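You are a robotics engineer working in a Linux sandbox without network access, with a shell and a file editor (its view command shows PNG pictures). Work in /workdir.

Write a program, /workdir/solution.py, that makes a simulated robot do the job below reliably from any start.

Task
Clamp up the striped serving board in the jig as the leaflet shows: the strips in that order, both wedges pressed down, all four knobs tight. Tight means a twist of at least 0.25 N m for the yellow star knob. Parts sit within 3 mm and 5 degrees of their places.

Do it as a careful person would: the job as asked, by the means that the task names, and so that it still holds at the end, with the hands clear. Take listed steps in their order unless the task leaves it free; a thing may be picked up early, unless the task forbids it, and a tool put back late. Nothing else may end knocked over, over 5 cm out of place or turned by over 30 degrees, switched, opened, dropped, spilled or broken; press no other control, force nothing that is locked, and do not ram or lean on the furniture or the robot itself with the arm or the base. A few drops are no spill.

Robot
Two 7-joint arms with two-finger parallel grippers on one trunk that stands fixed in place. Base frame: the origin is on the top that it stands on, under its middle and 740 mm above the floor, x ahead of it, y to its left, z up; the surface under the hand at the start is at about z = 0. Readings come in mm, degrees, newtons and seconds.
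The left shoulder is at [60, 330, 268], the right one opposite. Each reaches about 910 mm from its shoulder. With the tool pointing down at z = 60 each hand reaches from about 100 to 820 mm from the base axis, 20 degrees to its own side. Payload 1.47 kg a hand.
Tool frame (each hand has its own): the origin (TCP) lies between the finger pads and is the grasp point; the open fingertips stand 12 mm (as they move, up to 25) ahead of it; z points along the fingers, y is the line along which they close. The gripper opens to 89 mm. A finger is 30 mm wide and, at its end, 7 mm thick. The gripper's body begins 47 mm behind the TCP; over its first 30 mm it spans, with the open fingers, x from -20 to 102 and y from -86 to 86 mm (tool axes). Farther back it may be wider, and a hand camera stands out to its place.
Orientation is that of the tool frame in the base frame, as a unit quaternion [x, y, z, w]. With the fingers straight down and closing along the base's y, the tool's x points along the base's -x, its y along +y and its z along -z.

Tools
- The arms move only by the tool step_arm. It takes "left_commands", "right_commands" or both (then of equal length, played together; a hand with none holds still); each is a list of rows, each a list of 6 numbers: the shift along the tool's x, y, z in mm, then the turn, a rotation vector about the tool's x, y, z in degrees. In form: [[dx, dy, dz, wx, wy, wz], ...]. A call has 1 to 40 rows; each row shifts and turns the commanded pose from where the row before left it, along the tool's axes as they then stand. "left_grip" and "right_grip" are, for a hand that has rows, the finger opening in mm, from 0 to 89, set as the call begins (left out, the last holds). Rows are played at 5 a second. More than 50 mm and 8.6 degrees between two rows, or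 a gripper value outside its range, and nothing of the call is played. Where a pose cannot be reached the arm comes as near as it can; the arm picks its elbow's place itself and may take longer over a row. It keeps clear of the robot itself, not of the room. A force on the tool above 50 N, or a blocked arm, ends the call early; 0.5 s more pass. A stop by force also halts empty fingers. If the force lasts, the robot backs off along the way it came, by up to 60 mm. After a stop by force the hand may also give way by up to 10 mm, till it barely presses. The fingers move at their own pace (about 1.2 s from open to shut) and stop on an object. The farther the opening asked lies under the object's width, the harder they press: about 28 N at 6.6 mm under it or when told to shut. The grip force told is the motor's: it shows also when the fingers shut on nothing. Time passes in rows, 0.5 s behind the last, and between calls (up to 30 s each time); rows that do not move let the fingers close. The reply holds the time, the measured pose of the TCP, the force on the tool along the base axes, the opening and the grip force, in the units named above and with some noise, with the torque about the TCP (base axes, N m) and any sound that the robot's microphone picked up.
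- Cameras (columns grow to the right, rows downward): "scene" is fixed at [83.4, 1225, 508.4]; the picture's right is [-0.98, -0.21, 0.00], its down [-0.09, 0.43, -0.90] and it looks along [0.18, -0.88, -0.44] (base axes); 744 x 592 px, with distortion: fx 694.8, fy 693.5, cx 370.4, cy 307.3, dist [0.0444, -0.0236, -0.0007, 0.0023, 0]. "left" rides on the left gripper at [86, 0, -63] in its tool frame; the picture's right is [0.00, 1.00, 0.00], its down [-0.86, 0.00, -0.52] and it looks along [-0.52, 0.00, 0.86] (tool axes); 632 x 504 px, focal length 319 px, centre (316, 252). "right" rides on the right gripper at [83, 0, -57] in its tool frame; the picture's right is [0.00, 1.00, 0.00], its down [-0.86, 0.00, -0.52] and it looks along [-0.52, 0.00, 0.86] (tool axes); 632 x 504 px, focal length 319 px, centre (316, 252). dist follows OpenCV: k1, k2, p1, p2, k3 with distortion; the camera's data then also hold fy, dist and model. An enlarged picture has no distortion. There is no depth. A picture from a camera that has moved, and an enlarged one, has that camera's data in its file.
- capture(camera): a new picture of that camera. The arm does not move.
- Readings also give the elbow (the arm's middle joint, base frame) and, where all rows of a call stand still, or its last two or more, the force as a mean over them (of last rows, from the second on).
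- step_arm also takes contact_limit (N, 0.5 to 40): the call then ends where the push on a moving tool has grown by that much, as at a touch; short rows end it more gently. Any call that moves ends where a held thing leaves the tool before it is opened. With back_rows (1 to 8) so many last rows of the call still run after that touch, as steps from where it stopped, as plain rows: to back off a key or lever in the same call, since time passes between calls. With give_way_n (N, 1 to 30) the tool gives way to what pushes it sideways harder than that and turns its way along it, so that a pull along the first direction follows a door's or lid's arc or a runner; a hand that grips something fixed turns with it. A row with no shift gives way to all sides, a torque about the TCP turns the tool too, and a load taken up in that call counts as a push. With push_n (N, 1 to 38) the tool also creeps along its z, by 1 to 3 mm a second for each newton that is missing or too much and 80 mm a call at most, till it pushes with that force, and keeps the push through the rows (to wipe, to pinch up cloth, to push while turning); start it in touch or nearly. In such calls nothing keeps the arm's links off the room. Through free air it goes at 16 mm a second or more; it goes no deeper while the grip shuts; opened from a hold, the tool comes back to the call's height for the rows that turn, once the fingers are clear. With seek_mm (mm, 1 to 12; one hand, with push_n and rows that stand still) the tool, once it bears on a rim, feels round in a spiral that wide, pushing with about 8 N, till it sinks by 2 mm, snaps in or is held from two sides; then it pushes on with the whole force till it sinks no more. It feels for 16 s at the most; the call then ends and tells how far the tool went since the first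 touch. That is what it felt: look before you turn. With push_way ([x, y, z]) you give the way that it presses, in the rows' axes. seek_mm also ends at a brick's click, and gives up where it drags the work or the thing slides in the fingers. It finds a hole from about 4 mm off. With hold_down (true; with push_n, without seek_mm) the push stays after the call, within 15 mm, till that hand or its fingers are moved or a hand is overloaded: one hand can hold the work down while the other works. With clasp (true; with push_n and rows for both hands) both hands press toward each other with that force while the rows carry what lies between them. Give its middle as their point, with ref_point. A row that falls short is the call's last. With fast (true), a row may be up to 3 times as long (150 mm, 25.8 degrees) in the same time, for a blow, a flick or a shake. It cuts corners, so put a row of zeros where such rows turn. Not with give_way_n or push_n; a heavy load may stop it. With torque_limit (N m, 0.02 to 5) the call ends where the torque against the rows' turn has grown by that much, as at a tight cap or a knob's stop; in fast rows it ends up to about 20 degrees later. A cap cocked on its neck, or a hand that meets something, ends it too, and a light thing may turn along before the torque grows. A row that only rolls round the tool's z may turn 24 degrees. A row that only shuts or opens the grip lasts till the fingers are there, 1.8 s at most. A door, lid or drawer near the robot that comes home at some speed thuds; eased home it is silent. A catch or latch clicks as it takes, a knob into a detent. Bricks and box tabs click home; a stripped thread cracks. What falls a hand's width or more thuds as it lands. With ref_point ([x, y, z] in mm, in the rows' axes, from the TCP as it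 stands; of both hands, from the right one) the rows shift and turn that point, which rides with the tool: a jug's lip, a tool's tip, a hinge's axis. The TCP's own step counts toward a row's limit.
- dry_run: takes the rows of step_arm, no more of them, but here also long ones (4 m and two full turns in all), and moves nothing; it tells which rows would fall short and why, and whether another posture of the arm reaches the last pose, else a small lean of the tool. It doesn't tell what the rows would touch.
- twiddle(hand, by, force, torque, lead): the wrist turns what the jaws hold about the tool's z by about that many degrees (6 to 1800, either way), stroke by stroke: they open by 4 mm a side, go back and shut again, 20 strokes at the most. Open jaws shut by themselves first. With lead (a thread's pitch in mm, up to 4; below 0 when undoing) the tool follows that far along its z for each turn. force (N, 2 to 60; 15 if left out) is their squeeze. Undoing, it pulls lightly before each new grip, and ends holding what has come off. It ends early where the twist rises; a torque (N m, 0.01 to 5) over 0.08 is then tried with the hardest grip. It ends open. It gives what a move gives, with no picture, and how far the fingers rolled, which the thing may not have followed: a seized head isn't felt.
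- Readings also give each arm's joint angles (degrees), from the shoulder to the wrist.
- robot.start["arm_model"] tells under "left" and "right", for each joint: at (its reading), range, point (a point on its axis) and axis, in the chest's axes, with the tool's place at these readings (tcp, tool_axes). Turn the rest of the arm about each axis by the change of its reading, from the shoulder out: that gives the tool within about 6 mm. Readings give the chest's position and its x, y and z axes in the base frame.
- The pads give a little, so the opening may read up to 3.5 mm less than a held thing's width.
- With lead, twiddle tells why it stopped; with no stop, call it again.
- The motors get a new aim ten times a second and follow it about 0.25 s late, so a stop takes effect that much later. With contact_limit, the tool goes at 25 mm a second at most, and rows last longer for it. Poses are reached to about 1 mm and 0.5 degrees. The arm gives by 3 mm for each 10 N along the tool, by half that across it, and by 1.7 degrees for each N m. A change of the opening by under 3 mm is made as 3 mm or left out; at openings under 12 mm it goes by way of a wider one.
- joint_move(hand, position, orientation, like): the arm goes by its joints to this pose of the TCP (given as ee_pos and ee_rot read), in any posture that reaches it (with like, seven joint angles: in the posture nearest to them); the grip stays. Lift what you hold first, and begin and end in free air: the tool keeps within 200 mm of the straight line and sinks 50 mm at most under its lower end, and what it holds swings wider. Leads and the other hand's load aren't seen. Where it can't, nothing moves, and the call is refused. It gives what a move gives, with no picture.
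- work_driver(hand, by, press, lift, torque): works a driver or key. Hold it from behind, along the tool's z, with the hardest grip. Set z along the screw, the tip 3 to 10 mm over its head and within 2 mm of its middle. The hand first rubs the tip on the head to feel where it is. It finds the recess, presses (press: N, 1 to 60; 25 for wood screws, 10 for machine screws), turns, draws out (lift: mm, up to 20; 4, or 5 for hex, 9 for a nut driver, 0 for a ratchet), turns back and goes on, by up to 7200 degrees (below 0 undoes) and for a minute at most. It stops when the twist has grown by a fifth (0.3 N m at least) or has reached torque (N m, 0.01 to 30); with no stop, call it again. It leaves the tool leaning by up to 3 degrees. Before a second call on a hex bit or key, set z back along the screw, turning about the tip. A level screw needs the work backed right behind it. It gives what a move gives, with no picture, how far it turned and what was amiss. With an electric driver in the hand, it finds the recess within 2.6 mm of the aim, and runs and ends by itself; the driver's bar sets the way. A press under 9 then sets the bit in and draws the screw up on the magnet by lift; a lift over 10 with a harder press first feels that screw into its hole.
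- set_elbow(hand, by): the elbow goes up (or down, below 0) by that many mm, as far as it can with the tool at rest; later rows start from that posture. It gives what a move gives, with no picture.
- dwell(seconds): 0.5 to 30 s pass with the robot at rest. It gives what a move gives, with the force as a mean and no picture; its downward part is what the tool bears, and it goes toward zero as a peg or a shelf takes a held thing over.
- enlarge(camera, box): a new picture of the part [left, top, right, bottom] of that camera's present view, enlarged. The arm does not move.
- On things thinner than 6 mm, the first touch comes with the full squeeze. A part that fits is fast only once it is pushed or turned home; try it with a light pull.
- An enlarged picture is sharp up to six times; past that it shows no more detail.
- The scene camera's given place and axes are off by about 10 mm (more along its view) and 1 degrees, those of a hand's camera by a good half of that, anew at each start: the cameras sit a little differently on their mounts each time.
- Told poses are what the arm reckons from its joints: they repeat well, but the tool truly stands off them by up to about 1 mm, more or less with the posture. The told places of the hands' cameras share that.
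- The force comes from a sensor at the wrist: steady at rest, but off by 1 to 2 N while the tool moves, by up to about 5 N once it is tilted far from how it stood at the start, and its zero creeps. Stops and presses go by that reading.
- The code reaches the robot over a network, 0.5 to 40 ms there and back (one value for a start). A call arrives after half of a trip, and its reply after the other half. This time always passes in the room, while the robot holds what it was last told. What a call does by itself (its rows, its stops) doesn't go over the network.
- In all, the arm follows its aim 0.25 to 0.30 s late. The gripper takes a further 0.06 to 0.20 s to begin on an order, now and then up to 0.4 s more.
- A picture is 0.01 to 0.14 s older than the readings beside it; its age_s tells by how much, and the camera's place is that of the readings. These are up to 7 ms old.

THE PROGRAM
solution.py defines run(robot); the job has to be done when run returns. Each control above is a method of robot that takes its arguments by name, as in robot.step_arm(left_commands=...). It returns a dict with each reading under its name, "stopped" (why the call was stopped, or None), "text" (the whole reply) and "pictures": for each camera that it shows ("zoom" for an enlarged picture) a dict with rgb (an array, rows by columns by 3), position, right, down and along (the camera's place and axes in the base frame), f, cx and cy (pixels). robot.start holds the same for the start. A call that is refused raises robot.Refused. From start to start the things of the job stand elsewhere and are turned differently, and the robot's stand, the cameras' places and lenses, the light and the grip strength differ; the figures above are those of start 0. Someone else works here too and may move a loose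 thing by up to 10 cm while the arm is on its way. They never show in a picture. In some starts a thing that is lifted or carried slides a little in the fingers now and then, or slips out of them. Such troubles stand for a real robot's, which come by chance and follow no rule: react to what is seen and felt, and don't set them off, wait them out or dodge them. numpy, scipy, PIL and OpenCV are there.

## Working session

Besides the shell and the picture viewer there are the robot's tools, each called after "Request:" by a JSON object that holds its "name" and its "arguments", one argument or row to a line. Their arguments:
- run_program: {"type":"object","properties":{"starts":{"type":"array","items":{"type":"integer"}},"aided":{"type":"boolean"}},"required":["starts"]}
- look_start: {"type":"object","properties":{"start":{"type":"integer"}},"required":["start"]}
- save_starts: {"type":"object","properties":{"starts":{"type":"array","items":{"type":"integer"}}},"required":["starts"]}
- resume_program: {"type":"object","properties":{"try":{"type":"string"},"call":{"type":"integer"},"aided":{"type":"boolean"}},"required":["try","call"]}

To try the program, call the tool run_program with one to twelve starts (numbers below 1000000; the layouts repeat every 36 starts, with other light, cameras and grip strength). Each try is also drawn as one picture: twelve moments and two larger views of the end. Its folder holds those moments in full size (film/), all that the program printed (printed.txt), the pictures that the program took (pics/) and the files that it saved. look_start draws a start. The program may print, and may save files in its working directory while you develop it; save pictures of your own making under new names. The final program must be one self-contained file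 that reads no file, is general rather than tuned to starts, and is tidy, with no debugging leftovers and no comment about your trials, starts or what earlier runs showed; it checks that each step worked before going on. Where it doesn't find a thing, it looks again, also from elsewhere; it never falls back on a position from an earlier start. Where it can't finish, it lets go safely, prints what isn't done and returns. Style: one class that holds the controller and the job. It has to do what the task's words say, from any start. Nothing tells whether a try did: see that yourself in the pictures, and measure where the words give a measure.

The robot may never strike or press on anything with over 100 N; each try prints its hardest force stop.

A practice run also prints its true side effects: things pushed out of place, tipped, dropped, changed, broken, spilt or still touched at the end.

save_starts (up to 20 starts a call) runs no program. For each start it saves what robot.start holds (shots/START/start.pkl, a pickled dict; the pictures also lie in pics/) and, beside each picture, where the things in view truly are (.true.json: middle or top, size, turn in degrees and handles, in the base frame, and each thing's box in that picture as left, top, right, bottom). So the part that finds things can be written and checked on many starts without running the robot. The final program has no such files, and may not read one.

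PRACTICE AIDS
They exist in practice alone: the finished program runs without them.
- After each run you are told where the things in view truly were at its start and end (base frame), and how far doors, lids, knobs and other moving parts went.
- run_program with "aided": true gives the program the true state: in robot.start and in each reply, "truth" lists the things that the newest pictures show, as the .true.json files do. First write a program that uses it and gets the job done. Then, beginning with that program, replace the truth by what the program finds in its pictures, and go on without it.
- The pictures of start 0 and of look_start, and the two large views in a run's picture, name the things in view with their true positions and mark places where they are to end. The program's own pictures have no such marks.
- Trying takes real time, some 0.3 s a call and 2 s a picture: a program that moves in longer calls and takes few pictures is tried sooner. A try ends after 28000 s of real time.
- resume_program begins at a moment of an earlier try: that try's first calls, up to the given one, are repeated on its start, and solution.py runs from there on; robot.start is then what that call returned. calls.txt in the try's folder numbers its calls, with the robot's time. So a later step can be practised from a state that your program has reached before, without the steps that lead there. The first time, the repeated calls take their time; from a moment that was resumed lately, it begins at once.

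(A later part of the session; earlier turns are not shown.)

```bash
cd /workdir && cat src/f_plans.py && sed -n 1,430p src/g_job.py
```

```text
# ---------------------------------------------------------------- choosing poses and ways

STILL = [0.0] * 6
UP, OUTWARD = [np.array([0.0, 0.0, 1.0])], list(ring(0.92, range(0, 360, 45), 0.4))


def rows_along(frames, step, angle):
    """Rows for step_arm that lead straight from each frame to the next."""
    rows = []
    for start, end in zip(frames, frames[1:]):
        change = untwist(inv(start) @ end)
        count = int(max(norm(change[:3]) / step, norm(change[3:]) / angle)) + 1
        share = change / count
        rows += [np.r_[share[:3] @ turn(*share[3:] * k)[:3, :3], share[3:]].tolist()
                 for k in range(count)]
    return rows


def cheapest(plans):
    return min(plans, key=lambda plan: plan.cost)


def reach_costs(arm, tools, obstacles):
    """What each tool pose costs the arm, with its forearm clear of the obstacles."""
    joints, costs = inverse(arm, tools)
    good = np.isfinite(costs)
    if good.any():
        spots = link_spots(arm, joints[good])[:, 4:]
        room = clearance(spots, [cube(42)], obstacles).reshape(len(spots), -1).min(1)
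        costs[good] += np.where(room > 0, np.maximum(1 - room / 30, 0), np.inf)
    return costs


def grasp_costs(arm, kind, frame, obstacles, costs, spare):
    """Adds to the costs of a kind's grasps those of coming down to it, or leaving it, at frame."""
    tools = frame @ kind.grasps.frame
    tilt = np.degrees(np.arccos(np.clip(-tools[:, 2, 2], -1, 1)))
    costs = np.where(tilt < 56, costs + (tilt / 35) ** 2, np.inf)
    for width in np.unique(kind.grasps.width):
        some = np.flatnonzero(np.isfinite(costs) & (kind.grasps.width == width))
        shut = clearance(tools[some], hand_boxes(width), obstacles)
        low, near, high = (clearance(withdrawn(tools[some], height), hand_boxes(width + spare),
                                     obstacles) for height in (0, 8, 55))
        free = (np.minimum(shut, low) > 1.5) & (high > 4)
        costs[some] += np.where(free, np.maximum(1 - near / 10, 0), np.inf)
    for height in (0, 70):
        some = np.flatnonzero(np.isfinite(costs))
        if len(some):
            costs[some] += reach_costs(arm, withdrawn(tools[some], height), obstacles) / 2
    return costs


def sweep(first, last):
    """The postures on the joints' straight way, a few degrees apart."""
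    return np.linspace(first, last, int(abs(last - first).max() / 3) + 2)


def exits(arm, frame, joints, body, obstacles, way):
    """Poses that the hand gets to freely on a straight way from a frame, with their postures."""
    lengths = np.arange(0, max(440 - frame[2, 3], 1) if way[2] == 1 else 250, 15)
    frames = np.array([shift(*length * way) @ frame for length in lengths])
    postures, costs = inverse(arm, frames, joints)
    postures[0], costs[0] = joints, 0
    room = clearance(frames, body, obstacles)
    free = np.logical_and.accumulate((room > min(room[0] - 1, 2)) & np.isfinite(costs))
    steps = {k for k in (0, 2, 4, 7, 11, 16, 22, free.sum() - 1) if way[2] < 1 <= k or way[2] == 1}
    return [Record(frame=frames[k], joints=postures[k], length=lengths[k], room=room[k])
            for k in sorted(steps) if k < free.sum()]


def outlooks(mount, middle, distances):
    """Tool poses whose camera has this point a little above its picture's centre, with costs."""
    frames, costs = [], []
    for yaw, tilt, (rank, distance) in product(range(0, 360, 30), (20, 5, 35, 50, -10),
                                               enumerate(distances)):
        frame = downward(yaw, tilt)
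        frame[:3, 3] = middle - moved(frame @ mount, (0, -0.12 * distance, distance))
        frames.append(frame)
        costs.append(abs(tilt - 20) / 25 + rank)
    return np.array(frames), np.array(costs)


# ---------------------------------------------------------------- the controller and the job

# Where to try next, in the jig's frame, when a part catches on its way in.
ALONG_RAILS = [(x, 0) for x in (3, -3, 6, -6, 9, -9)]
ROUND_GUIDE = [(0, -2), (0, 2), (1.5, 0), (-1.5, 0), (0, -4), (0, 4), (3, 0), (-3, 0), (0, -6), (0, 6)]
ROUND_STUD = np.vstack([ring(2.5, (90, 270, 30, 210, 150, 330), 0),
                        ring(5.0, (90, 270, 45, 225, 135, 315, 0, 180), 0)])[:, :2]


class BoardClamper:
    """Works with one hand at a time, while the other one waits at its side."""

    def __init__(self, robot):
        self.robot, self.state = robot, dict(robot.start)
        chest = pose(np.transpose(self.state["chest axes"]), self.state["chest position"])
        self.arms = {}
        for hand in HANDS:
            model, picture = self.state["arm_model"][hand], self.state["pictures"][hand]
            axes = np.transpose([picture["right"], picture["down"], picture["along"]])
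            self.arms[hand] = Record(
                at=np.array(model["at"]), range=np.array(model["range"]), zeros=np.zeros(7),
                point=moved(chest, model["point"]), axis=np.array(model["axis"]) @ chest[:3, :3].T,
                tool=chest @ pose(np.transpose(model["tool_axes"]), model["tcp"]),
                mount=inv(self.told(hand)) @ pose(axes, picture["position"]))
        self.room = leaflet_boxes(shift(545), 2400)  # wherever it may stand, till it is seen
        self.hand, self.loads, self.aim, self.setbacks = HANDS[0], {}, shift(), []
        self.jig, self.loose, self.placed, self.knobs = None, [], [], {}

    # ------------------------------------------------------------ readings and plain moves

    @property
    def load(self):
        return self.loads.get(self.hand)

    def told(self, hand):
        return pose(Rotation.from_quat(self.state[hand + "_ee_rot"]).as_matrix(),
                    self.state[hand + "_ee_pos"])

    def tool(self, hand=None):
        hand = hand or self.hand
        arm = self.arms[hand]
        return self.told(hand) @ tool_error(arm, self.state[hand + "_joint angles"], arm.zeros)

    def reading(self, name):
        return np.array(self.state[f"{self.hand}_{name}"])

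    def call(self, control, **arguments):
        """Runs a control and returns why it stopped, if it did."""
        try:
            reply = getattr(self.robot, control)(**arguments)
        except self.robot.Refused:
            return "refused"
        self.state.update(reply)
        if self.load and ("left the tool" in (reply.get("stopped") or "")
                          or self.reading("opening") < self.load.width - 4):
            del self.loads[self.hand]
            raise RuntimeError("the part slipped out of the fingers")
        return reply.get("stopped") or ""

    def play(self, rows, **options):
        """Plays the rows; false if something stopped them."""
        return not any(self.call("step_arm", **{self.hand + "_commands": rows[first:first + 40]},
                                 **options) for first in range(0, len(rows), 40))

    def grip(self, opening):
        self.play([STILL], **{self.hand + "_grip": float(min(opening, 89))})

    def move(self, *frames, step=25, **options):
        return self.play(rows_along([self.tool(), *frames], step, 8) + [STILL], **options)

    def reach(self, *frames, exact=True):
        """Moves through free air to the last of the frames; where it can't, it backs off."""
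        start = frames[-2] if len(frames) > 1 else self.tool()
        for _ in range(3):
            free = self.move(*frames)
            frames = frames[-1:]
            distance, angle = apart(self.tool(), frames[0])
            if not free or max(distance, 2 * angle) < (1.5 if exact else 6) or distance > 40:
                break
        if not free or distance > 6 or angle > 3:
            if apart(self.tool(), start)[0] < 150:
                self.move(start)
            raise RuntimeError("the arm fell short" if free else "the arm met something")

    def rise(self, height):
        self.reach(raised(self.tool(), height), exact=False)

    def feel(self, target, force, slow):
        """Moves toward the target till it touches, slowly at the end; the distance left."""
        way = self.tool()[:3, 3] - target[:3, 3]
        if norm(way) < slow + 5 or self.move(shift(*way * slow / norm(way)) @ target,
                                             step=5, contact_limit=force):
            self.move(target, step=2, contact_limit=force)
        return (self.tool()[:3, 3] - target[:3, 3]) @ way / norm(way)

    # ------------------------------------------------------------ moving about the room

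    def surroundings(self, hand, margin=0):
        """The room and the rest of the robot, as they stand while this hand works."""
        other = other_hand(hand)
        tool, joints = self.tool(other), self.state[other + "_joint angles"]
        if other == self.hand:
            tool = self.parking(other)
            joints = inverse(self.arms[other], tool)[0]
        return (self.room + stand_boxes([arm.point[0] for arm in self.arms.values()], margin)
                + arm_boxes(self.arms[other], joints, margin)
                + grown(carried(tool, hand_boxes(self.state[other + "_opening"])), margin))

    def covers(self, but=None, hand=None, margin=0):
        """Everything above the table that a hand can meet or that can hide a part from it."""
        boxes = self.surroundings(hand or self.hand, margin)
        if self.jig is not None:
            boxes += carried(self.jig, JIG)
        for part in self.loose + self.placed:
            if part is not but:
                boxes += carried(part.frame, part.kind.boxes)
        for holder, load in self.loads.items():
            if holder != self.hand and load is not but:
                boxes += carried(self.tool(holder) @ load.held, load.kind.boxes)
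        return boxes

    def obstacles(self, but=None, hand=None, ground=0, margin=SELF_MARGIN):
        """The covers and the table; a higher ground allows for things that lie there unseen."""
        return self.covers(but, hand, margin) + carried(shift(z=ground), [TABLE])

    def body(self):
        """The hand with its load, in the tool's frame."""
        load = carried(self.load.held, self.load.kind.boxes) if self.load else []
        return hand_boxes(self.reading("opening")) + load

    def route(self, goal, ways):
        """The nearest pair of exits from the hand and the goal with a clear way of the joints between."""
        arm, body = self.arms[self.hand], self.body()
        close, obstacles = (self.obstacles(ground=30, margin=SELF_MARGIN - less) for less in (0, 10))
        ends = product(*([end for way in ways for end in exits(arm, frame, joints, body, close, way)]
                         for frame, joints in ((self.tool(), self.reading("joint angles")),
                                               (goal, inverse(arm, goal)[0][0]))))
        ends = sorted(ends, key=lambda pair: pair[0].length + pair[1].length)
        for margin in (20, 8):
            roomy = [pair for pair in ends if min(pair[0].room, pair[1].room) > margin - 10]
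            for first, last in roomy[::1 + len(roomy) // 150]:
                postures = sweep(first.joints, last.joints)
                if (clearance(forward(arm, postures)[0], body, obstacles).min() > margin
                        and clearance(link_spots(arm, postures)[:, 4:], [cube(36)], obstacles).min() > 0):
                    return first, last
        return None

    def travel(self, goal, detour=True):
        """Goes up, across by the joints, and down; by way of the open middle if need be."""
        self.aim = goal
        distance, angle = apart(self.tool(), goal)
        if norm((goal - self.tool())[:2, 3]) > 10 or angle > 10:
            ends = self.route(goal, UP) or self.route(goal, UP + OUTWARD)
            if not ends and not detour:
                raise RuntimeError("there is no way there")
            if not ends:
                side = np.sign(self.arms[self.hand].point[0][1])
                self.travel(shift(350, 80 * side, 330) @ downward(180), False)
                return self.travel(goal, False)
            if ends[0].length:
                self.reach(ends[0].frame, exact=False)
            self.swing(ends[1])
        if max(apart(self.tool(), goal)) > 1.5:
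            self.reach(goal)

    def swing(self, end):
        """Goes by the joints in short hops, which keep to the way that was checked."""
        arm, joints = self.arms[self.hand], self.reading("joint angles")
        hops = np.linspace(joints, end.joints, int(abs(end.joints - joints)[:6].max() / 50) + 2)
        for first, last in zip(hops, hops[1:]):
            frames = forward(arm, sweep(first, last))[0]
            goal = end.frame if np.array_equal(last, hops[-1]) else frames[-1]
            told = goal @ inv(tool_error(arm, last, arm.zeros))
            stopped = self.call("joint_move", hand=self.hand, position=told[:3, 3].tolist(),
                                orientation=Rotation.from_matrix(told[:3, :3]).as_quat().tolist(),
                                like=last.tolist())
            if stopped == "refused":
                way = [*frames[4:-1:4], goal]
                rows = rows_along([self.tool(), *way], 200, 45)
                if "fall short" in self.robot.dry_run(**{self.hand + "_commands": rows})["text"]:
                    raise RuntimeError("the robot is in its own way")
                self.reach(*way, exact=False)
            elif stopped:
                raise RuntimeError("the arm met something")

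    def parking(self, hand):
        """Out to the side and a little back, where the shoulder's bulge is out of the way."""
        x, y, _ = self.arms[hand].point[0]
        return shift(x, y, 500) @ turn(z=115 * np.sign(y)) @ shift(370) @ downward()

    def use(self, hand):
        if hand != self.hand:
            self.travel(self.parking(self.hand))
            self.hand = hand

    def pose_costs(self, hand, frames, body, margin):
        """What it costs a hand to go to each of the frames; infinite if it can't be there."""
        obstacles = self.obstacles(hand=hand, ground=min(margin, 25), margin=max(24 - margin, 10))
        costs = np.where(clearance(frames, body, obstacles) > margin, 0.0, np.inf)
        free = np.isfinite(costs)
        if free.any():
            costs[free] += reach_costs(self.arms[hand], frames[free], obstacles)
        return costs + self.blame(hand, frames) + [
            np.dot(apart(self.tool(hand), frame), (1 / 500, 1 / 150)) for frame in frames]

    def blame(self, hand, frames):
        """Costs for those of the frames at or under which this hand has had trouble before."""
        costs = np.zeros(len(frames))
        for failed, aim in self.setbacks:
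            alike = (frames[:, :3, :3] * aim[:3, :3]).sum((1, 2)) > 2.9
            costs += 4 * alike * (failed == hand) * (norm((frames - aim)[:, :2, 3], axis=1) < 20)
        return costs

    def go_to_any(self, frames, opening, height):
        """Takes an empty hand to this height over the handiest of the frames, and returns that."""
        for hand, limit in ((self.hand, 5), (other_hand(self.hand), 9), (self.hand, 12)):
            costs = self.pose_costs(hand, raised(np.array(frames), height), hand_boxes(opening), 3)
            if costs.min() < limit:
                self.use(hand)
                self.grip(opening)
                self.travel(raised(frames[costs.argmin()], height))
                return frames[costs.argmin()]
        raise RuntimeError("neither hand gets there")

    # ------------------------------------------------------------ looking

    def look(self):
        self.call("capture", camera=self.hand)
        picture = self.state["pictures"][self.hand]
        view = make_view(picture, self.tool(), self.arms[self.hand].mount, self.reading("opening"))
        view.hand, view.told, view.joints = self.hand, self.told(self.hand), self.reading("joint angles")
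        return view

    def share_shown(self, hand, tool, points, planes):
        """The share of the points that the open hand's camera would show from this pose."""
        picture = self.robot.start["pictures"][hand]
        camera = tool @ self.arms[hand].mount
        local = moved(inv(camera), points)
        field = 0.92 * np.array([picture["cx"], picture["cy"]]) / picture["f"]
        body = self.body() if self.load else hand_boxes(89)
        fingers = box_planes(carried(tool, body[:7] + body[11:]))
        return np.mean((abs(local[:, :2]) < field * local[:, 2:]).all(1)
                       & ~hidden(camera[:3, 3], points, np.vstack([fingers, planes])))

    def look_at(self, points, distance, but=None, unlike=(), stay=False):
        """A view of the points, from another side than the views given as unlike.

        The other hand takes it if it sees much better, unless this one is to stay at work.
        """
        middle, options, loaded = points.mean(0), [], bool(self.load)
        for hand, toll in ((self.hand, 0), (other_hand(self.hand), 3)):
            if toll and (stay or loaded or any(cost < toll + 2 for cost, _, _ in options)):
                break
            frames, costs = outlooks(self.arms[hand].mount, middle, distance * np.array([1, 1.25, 1.6]))
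            costs += self.pose_costs(hand, frames, self.body() if loaded else hand_boxes(89), 25)
            for view in unlike:
                sides = [eye / norm(eye, axis=-1, keepdims=True) for eye in (
                    (frames @ self.arms[hand].mount)[:, :3, 3] - middle, view.camera[:3, 3] - middle)]
                costs += 5 * np.maximum(1 - norm(sides[0] - sides[1], axis=1) / 0.6, 0)
            planes = box_planes(self.covers(but, hand))
            options += [(toll + costs[k] + 8 - 8 * self.share_shown(hand, frames[k], points, planes),
                         hand, frames[k]) for k in np.argsort(costs)[:40] if np.isfinite(costs[k])]
        for _, hand, frame in sorted(options, key=lambda option: option[0])[:4]:
            try:
                self.use(hand)
                self.travel(frame)
                if not loaded and self.reading("opening") < 85:
                    self.grip(89)
                return self.look()
            except RuntimeError as trouble:
                if loaded and not self.load:
                    raise
                print(f"Looking from elsewhere: {trouble}.")
        raise RuntimeError("there is nowhere to look from")

    def look_over(self, x, y, distance, **options):
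        steps = np.array([-0.3, 0, 0.3]) * distance
        return self.look_at(grid(x + steps, y + steps, 65.0).reshape(-1, 3), distance, **options)

    def find_jig(self):
        """Looks over the table till the jig shows, and returns the views taken."""
        views = []
        for y in (100, -150, 400, -400):
            views.append(self.look_over(380, y * (1 if self.hand == "left" else -1), 440))
            self.jig = outline_jig(views, (400, 0), (400, 700), 5)
            if self.jig is not None:
                return views
        raise RuntimeError("the jig isn't to be seen")

    def calibrate(self, views):
        """Finds how this hand's camera and joints sit, from the jig's screws in views that differ widely."""
        screws, hand, arm = moved(self.jig, SCREWS + (0, 0, 2)), self.hand, self.arms[self.hand]
        frames = np.concatenate([outlooks(arm.mount, screws.mean(0) + (0, aside, 0), (200, 290, 400))[0]
                                 for aside in (-130, 0, 130)])
        planes, costs = box_planes(self.covers()), self.pose_costs(hand, frames, hand_boxes(89), 40)
        frames = [frame for frame, cost in zip(frames, costs)
                  if cost < 4 and self.share_shown(hand, frame, screws, planes) > 0.6]
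        for _ in range(min(len(frames), 9)):
            self.travel(max(frames, key=lambda frame: min(
                np.dot(apart(view.tool, frame), (1, 2)) for view in views)))
            views.append(self.look())
        for slack in (18, 8, 4):
            jig, agreed = fit_screws(views, self.jig, slack, arm=arm)
            self.jig = jig @ turn(z=0 if guides_side(views, jig) > 0 else 180)
        if agreed < 20:
            raise RuntimeError("too few of the jig's screws were found")

    def track_jig(self, *views, guess=None):
        """Follows the jig, which is loose, by its screws; false if the views don't settle it."""
        jig, covers = self.jig if guess is None else guess, self.covers()
        covers = covers + carried(self.tool(), self.body()[11:]) if guess is None else []
        for slack in (6,) if guess is None else (14, 5):
            jig, agreed = fit_screws(views, jig, slack, covers)
        distance, angle = apart(self.jig, jig)
        if agreed < (2 if distance < 3 and angle < 1 else 4):
            return False
        for part in self.placed:
            part.frame = jig @ inv(self.jig) @ part.frame
        self.jig = jig
        return True

    def refind_jig(self):
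        """Looks at the whole jig from farther and farther off till its place is settled."""
        views = []
        for distance in (280, 360, 440):
            screws = moved(self.jig, SCREWS + (0, 0, 2))
            views.append(self.look_at(screws, distance, unlike=views, stay=True))
            if self.track_jig(views[-1]):
                return
            jig = outline_jig(views, self.jig[:2, 3], (340, 340), 4)
            if jig is not None and self.track_jig(
                    *views, guess=jig @ turn(z=180 * (apart(jig, self.jig)[1] > 90))):
                return
        raise RuntimeError("the jig's screws aren't to be seen")

    def hover(self, frame):
        """Takes the hand to a pose in the jig's frame and sees that the jig is where it was."""
        self.travel(self.jig @ frame)
        if not self.track_jig(self.look()):
            self.refind_jig()
            self.travel(self.jig @ frame)

    def notice(self, view):
        """Brings the list of loose parts up to date with a view."""
        for part in list(self.loose):
            covers = self.covers(part)
            if silhouette(part.kind, part.frame, view, box_planes(own_hand(view) + covers))[2] > 0.6:
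                fit = fit_part(part.kind, part.frame, [view], covers, 9)
                distance = apart(view.camera, fit.frame)[0]
                if fit.agreement < 0.5:
                    self.forget(part)
                elif fit.score > 0.7 and distance < part.distance:
                    part.frame, part.distance = fit.frame, distance
        for group in FAMILIES:
            while any([self.recognise(view, group, outline)
                       for outline in blobs(view, group, self.covers())]):
                pass

    def forget(self, part):
        self.loose = [other for other in self.loose if other is not part]

    def recognise(self, view, group, outline):
        """Lists the part that makes an outline, if there is one."""
        x, y, _ = onto(view, outline, 10).mean(0)
        if not (-100 < x < 750 and abs(y - self.jig[1, 3]) < 680
                and norm(view.camera[:3, 3] - (x, y, 0)) < 750):
            return False
        covers = self.covers()
        part = best_fit([(kind, frame) for kind in KINDS if kind.colour in group
                         for frame in guesses(kind, view, outline)], [view], covers)
        solid = covers[len(self.room):]
        if part.score < 0.68 or clearance(part.frame, part.kind.boxes, solid)[0] < -6:
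            return False
        part.distance = apart(view.camera, part.frame)[0]
        self.loose.append(part)
        return True

    def surplus(self, kind):
        return sum(part.kind is kind for part in self.loose + self.placed) - kind.count

    def missing(self, kinds):
        return [kind for kind in kinds if self.surplus(kind) < 0]

    def heap_choices(self, kind, view, spot, reach):
        """Guesses for a fallen part, told apart from the listed things of its colour."""
        alike = [box for part in self.loose + self.placed if family(part.kind) == family(kind)
                 for box in carried(part.frame, part.kind.boxes)]
        frames = heap_guesses(kind, view, spot, reach, self.surroundings(view.hand) + alike)
        return [(kind, frame) for frame in frames]

    def scan(self, x, y, kinds):
        """Looks round a spot for parts on the table, then for these kinds on top of things."""
        view = self.look_over(x, y, 330)
        self.notice(view)
        for kind in kinds:
            if self.missing([kind]):
                for _, frame in self.heap_choices(kind, view, (x, y), 200)[:1]:
                    self.inspect(Record(kind=kind, frame=frame))

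    def search(self, kinds):
        """Looks round the table till all parts of these kinds are listed."""
        for part in list(self.loose):
            if (self.surplus(part.kind) > 0 and part.distance > 0
                    and family(part.kind) in map(family, self.missing(kinds))):
                self.inspect(part)
        for x, ys in ((130, (200, -200, 0, 450, -450)), (400, (400, -400, 0))):
            for y in ys:
                if self.missing(kinds):
                    self.scan(x, self.jig[1, 3] + y, kinds)

    def survey(self):
        for self.hand in HANDS:
            self.rise(max(380 - self.tool()[2, 3], 1))
        for self.hand in HANDS[::-1]:
            self.travel(self.parking(self.hand))
        views, calibrated = self.find_jig(), []
        beyond = carried(shift(y=self.jig[1, 3]), BEYOND)
        self.room = self.room[:1] + beyond
        for hand in sorted(HANDS, key=lambda hand: hand != self.hand):
            self.use(hand)
            side = 1 if hand == "left" else -1
            own = [self.look_over(330, self.jig[1, 3] + side * 330, 440, stay=True)]
            own += [view for view in views if view.hand == hand]
            self.calibrate(own)
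            calibrated += own
            foot = find_leaflet(calibrated, self.jig)
            if foot is not None:
                self.room = leaflet_boxes(foot) + beyond
```

```bash
cd /workdir && sed -n 431,720p src/g_job.py
```

```text
            for view in own:
                self.notice(view)
        self.search(KINDS)

    def inspect(self, part):
        """Looks closely at a loose part, from two sides unless it is plain how it lies."""
        points = moved(part.frame, np.vstack([corners(box) for box in part.kind.boxes]))
        if not any(lies_as(part.kind, part.frame, rest) for rest in part.kind.rests):
            points[:, 2] = np.maximum(points[:, 2], BOARD + 2)
        kinds, views = [kind for kind in KINDS if family(kind) == family(part.kind)], []
        while len(views) < 2:
            views.append(self.look_at(points, 140 + part.kind.size.max() / 2, part, views, bool(views)))
            outline = project(views[-1], moved(part.frame, part.kind.points))
            fit = best_fit([(part.kind, part.frame)] + [
                (kind, frame) for kind in kinds for frame in guesses(kind, views[-1], outline)],
                views, self.covers(part))
            plain = fit.score > 0.8 and any(lies_as(fit.kind, fit.frame, rest) for rest in fit.kind.rests)
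            if plain and fit.kind.long:
                break
        self.forget(part)
        if not plain:
            choices = [choice for kind in self.missing(kinds)
                       for choice in self.heap_choices(kind, views[0], part.frame[:2, 3], 70)]
            aslant = best_fit(choices + [(fit.kind, fit.frame)], views, self.covers(), ASLANT)
            if aslant.score > fit.score + 0.08 and (
                    aslant.kind.long or clearance(aslant.frame, aslant.kind.boxes, self.covers())[0] < 4):
                fit = aslant
        if fit.score > 0.6:
            fit.distance = 0
            self.loose.append(fit)
        self.notice(views[-1])

    def check(self, kind, goal, slack):
        """Sees that a part of this kind is at its place in the jig, and lists it."""
        points = moved(self.jig @ goal, np.vstack([corners(box) for box in kind.boxes]))
        points[:, 2] = max(points[:, 2].max(), BOARD) + 2
        views = []
        while len(views) < 3:
            views.append(self.look_at(points, 260, unlike=views))
            if not self.track_jig(views[-1]):
                self.refind_jig()
            fit = fit_part(kind, self.jig @ goal, views[-1:], self.covers(), 6)
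            miss = abs(untwist(inv(self.jig @ goal) @ fit.frame))
            if fit.agreement > 0.6 and (miss < (3, slack, 3, 3, 3, slack)).all():
                self.placed.append(Record(kind=kind, frame=self.jig @ goal))
                return
        raise RuntimeError(f"the {kind.name} isn't in its place")

    # ------------------------------------------------------------ planning a part's way

    def pick_costs(self, hand, part, frame):
        """The costs of a part's grasps; close by the robot, those that it may just allow count too."""
        own = part.kind.grasps.cost + self.blame(hand, frame @ part.kind.grasps.frame)
        costs = np.full(len(own), np.inf)
        for less, toll in ((0, 0), (5, 8), (12, 14))[:3 if frame[0, 3] < 260 else 1]:
            if costs.min() > toll:
                obstacles = self.obstacles(part, hand, margin=SELF_MARGIN - less)
                costs = np.minimum(costs, grasp_costs(self.arms[hand], part.kind, frame, obstacles,
                                                      own + toll, 7))
        return costs

    def place_costs(self, hand, part, goal, costs):
        """For each of the kind's twins, the costs of its grasps with the part set into the jig."""
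        kind, obstacles = part.kind, self.obstacles(part, hand)
        if kind is KNOB:
            angle = self.stroke_range(hand, goal[:2, 3])[1]
            upright = (kind.grasps.frame[:, 2, 2] < -0.999) & (angle >= 108)
            costs = np.where(upright, costs + (288 - angle) / 100, np.inf)
        if kind is OAK:
            ahead = -inv(kind.grasps.frame)[:, 0, 3]
            costs = costs + abs(ahead - 45) / 45
        return np.array([grasp_costs(self.arms[hand], kind, frame, obstacles,
                                     costs + self.blame(hand, frame @ kind.grasps.frame), 5)
                         for frame in self.jig @ goal @ np.array(kind.twins)])

    def direct_plan(self, part, frame, goal):
        """The best way for one hand to take a part that lies at frame to its goal."""
        plans = []
        for hand in HANDS:
            costs = self.place_costs(hand, part, goal, self.pick_costs(hand, part, frame))
            twin, grasp = np.unravel_index(costs.argmin(), costs.shape)
            plans.append(Record(part=part, hand=hand, grasp=grasp, twin=part.kind.twins[twin],
                                cost=costs.min() + 0.6 * (hand != self.hand)))
        return min(plans, key=lambda plan: plan.cost)

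    def free_spots(self, part, rest):
        """Frames on the table where a part could lie with room round it, handy ones first."""
        places = product(range(160, 521, 30), self.jig[1, 3] + np.arange(-540, 541, 30))
        turns = np.array([turn(z=yaw) @ rest for yaw in range(0, 360, 30)])
        frames = np.concatenate([shift(x, y) @ turns for x, y in places])
        room = clearance(frames, part.kind.boxes, self.covers(part, margin=SELF_MARGIN))
        costs = norm(frames[:, :2, 3] - (330, self.jig[1, 3] / 2), axis=1) / 8 - np.minimum(room, 45)
        spots = []
        for k in np.argsort(costs):
            if room[k] > 20 and all(np.dot(apart(frames[k], spot), (1, 1.5)) > 100 for spot in spots):
                spots.append(frames[k])
                if len(spots) == 20:
                    break
        return spots

    def onward_cost(self, part, spot, goal):
        """What it costs to get a part from a spot to its goal, or else to turn it further."""
        cost = self.direct_plan(part, spot, goal).cost
        if cost > 20:
            righting = (part.kind.rests[0] @ part.kind.grasps.frame)[:, 2, 2] < -0.45
            picks = min(self.pick_costs(hand, part, spot)[righting].min() for hand in HANDS)
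            cost = 20 + min(picks, 20) / 2
        return cost

    def relay_plan(self, part, goal, rest):
        """The best way to lay a part down elsewhere in this rest, with an eye to its goal."""
        best, weighed = Record(cost=np.inf), 0
        picks = {hand: self.pick_costs(hand, part, part.frame) for hand in HANDS}
        obstacles = {hand: self.obstacles(part, hand) for hand in HANDS}
        for spot in self.free_spots(part, rest):
            ways = [(grasp_costs(self.arms[hand], part.kind, spot @ twin, obstacles[hand],
                                 picks[hand], 7), hand, twin)
                    for hand, twin in product(HANDS, part.kind.twins)]
            costs, hand, twin = min(ways, key=lambda way: way[0].min())
            if costs.min() < best.cost - 4:
                cost, weighed = costs.min() + self.onward_cost(part, spot, goal) + 3, weighed + 1
                best = cheapest([best, Record(part=part, hand=hand, grasp=costs.argmin(),
                                              spot=spot @ twin, cost=cost)])
            if best.cost < 9 or weighed == 10:
                break
        return best

    def aside_plan(self, part):
        """The best way just to take a part up; a bar by its end, which leaves room for a hand-over."""
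        toll = 4 * (abs(part.kind.grasps.frame[:, 0, 3]) < 55) * part.kind.long
        costs = np.array([self.pick_costs(hand, part, part.frame) + toll for hand in HANDS])
        hand, grasp = np.unravel_index(costs.argmin(), costs.shape)
        return Record(part=part, hand=HANDS[hand], grasp=grasp, cost=costs.min() + 30)

    def plan(self, kind, goal):
        """What to do next to get a part of this kind to its goal; one on top of things goes first."""
        parts = [part for part in self.loose if part.kind is kind]
        parts = [part for part in parts
                 if not any(lies_as(kind, part.frame, rest) for rest in kind.rests)] or parts
        if not parts:
            raise RuntimeError(f"no {kind.name} is to be seen")
        plans = [self.direct_plan(part, part.frame, goal) for part in parts]
        best = min(plans, key=lambda plan: plan.cost - (plan.part.distance == 0))
        unsure = [plan for plan in plans if plan.part.distance > 0]
        if best.cost < 7 or unsure:
            return best if best.cost < 7 else min(unsure, key=lambda plan: plan.cost)
        neighbours = [other for other in self.loose if other.kind in PARTS and any(
            clearance(part.frame, kind.boxes, carried(other.frame, other.kind.boxes))[0] < 25
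            for part in parts)]
        for rest in kind.landings[:1 if kind.long else None]:
            best = cheapest([best] + [self.relay_plan(part, goal, rest) for part in parts])
            if np.isfinite(best.cost):
                return best
        return cheapest([best] + [self.aside_plan(part) for part in neighbours])

    # ------------------------------------------------------------ handling parts

    def take(self, part, number):
        """Shuts the fingers on a part with one of its kind's grasps, after a last look."""
        kind = part.kind
        grasp, width = kind.grasps.frame[number], kind.grasps.width[number]
        room = clearance(withdrawn(part.frame @ grasp, 8), hand_boxes(width + 7),
                         self.obstacles(part, margin=0))[0]
        self.grip(width + 7 + 2 * np.clip(room - 3, 0, 5))
        self.travel(withdrawn(part.frame @ grasp, 55))
        view = self.look()
        fit = fit_part(kind, part.frame, [view], self.covers(part), 6, (4, 4, 0.3, 0.2, 0.2, 4))
        part.distance = np.inf
        if fit.agreement < 0.55 or max(apart(fit.frame, part.frame)) > 5:
            raise RuntimeError(f"the {kind.name} isn't where it was seen")
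        self.reach(withdrawn(part.frame @ grasp, 40))
        if self.feel(part.frame @ grasp, 6, 25) > 3:
            raise RuntimeError("the fingers met something")
        self.grip(width - 8)
        felt = self.reading("opening") + 0.15
        if kind in STRIPS and abs(kind.size[1:].sum() - width - felt) < min(abs(width - felt), 1):
            part.frame, part.distance = part.frame @ turn(x=90), 0
            raise RuntimeError(f"the {kind.name} lies on another face than it seemed to")
        if abs(width - felt) > 2.5:
            raise RuntimeError(f"the fingers didn't shut on the {kind.name}")
        if kind in STRIPS + (OAK,) and not self.loads and sharpest_step(part.frame, self.look()) > max(
                0.125, 1.5 * sharpest_step(part.frame, view)):
            raise RuntimeError(f"the {kind.name} has moved along its length")
        offset = untwist(inv(self.tool()) @ part.frame @ grasp) * (1, 0, 1, 0, 1, 0)
        self.forget(part)
        self.loads[self.hand] = Record(kind=kind, width=width, held=twist(offset) @ inv(grasp))

    def lift(self):
        """Takes the load up, and a little aside first if it lies close by the robot's stand."""
        frames = np.array([shift(*way) @ self.tool() for way in ring(15, range(0, 360, 45), 8)])
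        frames = [raised(self.tool(), 8), *frames[clearance(frames, self.body(), self.covers()) > 3]]
        stand = stand_boxes([arm.point[0] for arm in self.arms.values()], 0)
        best = frames[np.minimum(clearance(raised(frames, 30), self.body(), stand), 12).argmax()]
        self.reach(best, raised(best, 47), exact=False)

    def release(self, spare, height=60):
        """Opens the fingers by this much and takes them away from the load."""
        self.grip(self.loads.pop(self.hand).width + spare)
        self.reach(withdrawn(self.tool(), height), exact=False)

    def put_down(self, spot):
        target, kind = spot @ inv(self.load.held), self.load.kind
        self.travel(raised(target, 55))
        if self.feel(raised(target, -5), 5, 25) > 22:
            raise RuntimeError("something lies in the way")
        self.loose.append(Record(kind=kind, frame=spot, distance=np.inf))
        self.release(12)

    def put_aside(self):
        """Lays the load on a free spot, its usual way up if the grasp allows that."""
        load = self.load
        for rest in load.kind.landings:
            spots = np.reshape([spot @ twin for spot in self.free_spots(load, rest)
                                for twin in load.kind.twins], (-1, 4, 4))
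            tools = raised(spots @ inv(load.held), 8)
            costs = (self.pose_costs(self.hand, tools, hand_boxes(load.width + 12), 3)
                     + np.where(tools[:, 2, 2] < -0.55, 1 + tools[:, 2, 2], np.inf))
            if np.isfinite(costs).any():
                return self.put_down(spots[costs.argmin()])
        raise RuntimeError(f"there is nowhere to put the {load.kind.name}")

    def drag(self, part):
        """Draws a part that the fingers can't get round into the open, with their tips on its top."""
        others, boxes = self.covers(part, margin=SELF_MARGIN), part.kind.boxes
        ways = np.concatenate([ring(length, range(0, 360, 20), 0) for length in (30, 55)])
        rooms = np.array([clearance([shift(*way * share) @ part.frame for share in np.arange(7) / 6],
                                    boxes, others) for way in ways])
        free = rooms.min(1) > min(rooms[0, 0] - 1, 4)
        way = ways[np.argmax(np.where(free, np.minimum(rooms[:, -1], 24), -99)
                             - abs(ways @ part.frame[:3, 1]) / 20)]
        x, y, _ = part.frame[:3, 3]
        top = shift(x, y, moved(part.frame, part.kind.points)[:, 2].max() + fingertip(0))
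        start = self.go_to_any([shift(*share * way) @ top @ downward(yaw) for share in (0, 0.1)
                                for yaw in range(0, 360, 30)], 0, 8)
        part.distance = np.inf
        if abs(self.feel(raised(start, -6), 2, 14) - 6) < 5:
            self.play([STILL] * 3, push_n=5)
            self.move(shift(*way) @ self.tool(), step=4, push_n=5)
            part.frame = shift(*way) @ part.frame
        self.rise(60)

    def hand_over(self):
        """Passes a bar that lay on its side to the other hand, which grips its other two faces."""
        giver, taker, load, kind = self.hand, other_hand(self.hand), self.load, self.load.kind
        lean = turn(x=-45 * np.sign(self.arms[giver].point[0][1]))
        tools = np.array([shift(380, 0, 250) @ turn(z=yaw) @ lean @ downward(camera)
                          @ shift(*-load.held[:3, 3]) for yaw in (0, -25, 25) for camera in (0, 180)])
        usual = kind.rests[0] @ np.array(kind.twins)[:, None] @ kind.grasps.frame
        grasps = np.where(usual[..., 2, 2].min(0) < -0.95, kind.grasps.cost, np.inf)
        obstacles, body = self.obstacles(hand=taker), grown(hand_boxes(load.width + 20), 30)
        costs = np.array([
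            grasp_costs(self.arms[taker], kind, tool @ load.held, obstacles + carried(tool, body),
                        grasps + cost + self.blame(taker, tool @ load.held @ kind.grasps.frame), 17)
            for tool, cost in zip(tools, self.pose_costs(giver, tools, self.body(), 20))])
        if np.isinf(costs.min()):
            raise RuntimeError(f"the {kind.name} can't be handed over")
        meeting, grasp = np.unravel_index(costs.argmin(), costs.shape)
        self.travel(tools[meeting])
        load.frame, self.hand = self.tool() @ load.held, taker
        self.take(load, grasp)
        self.hand = giver
        self.release(20)
        self.use(taker)

    def fetch(self, kind, goal):
        """Brings a part over its goal in the jig; returns the goal turned as the part is held."""
        for _ in range(16):
            if not any(part.kind is kind for part in self.loose):
                self.search([kind])
            plan = self.plan(kind, goal)
            part = plan.part
            if np.isfinite(plan.cost):
                self.use(plan.hand)
            if part.distance > 0:
                self.inspect(part)
                continue
            if np.isinf(plan.cost):
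                self.drag(part)
                continue
            self.take(part, plan.grasp)
            self.lift()
            if hasattr(plan, "twin"):
                self.hover(raised(goal @ plan.twin @ inv(self.load.held), 70))
                return goal @ plan.twin
            if hasattr(plan, "spot"):
                self.put_down(plan.spot)
                continue
            if part.kind.long and abs(self.load.held[1, 2]) > 0.7:
                self.hand_over()
            self.put_aside()
```

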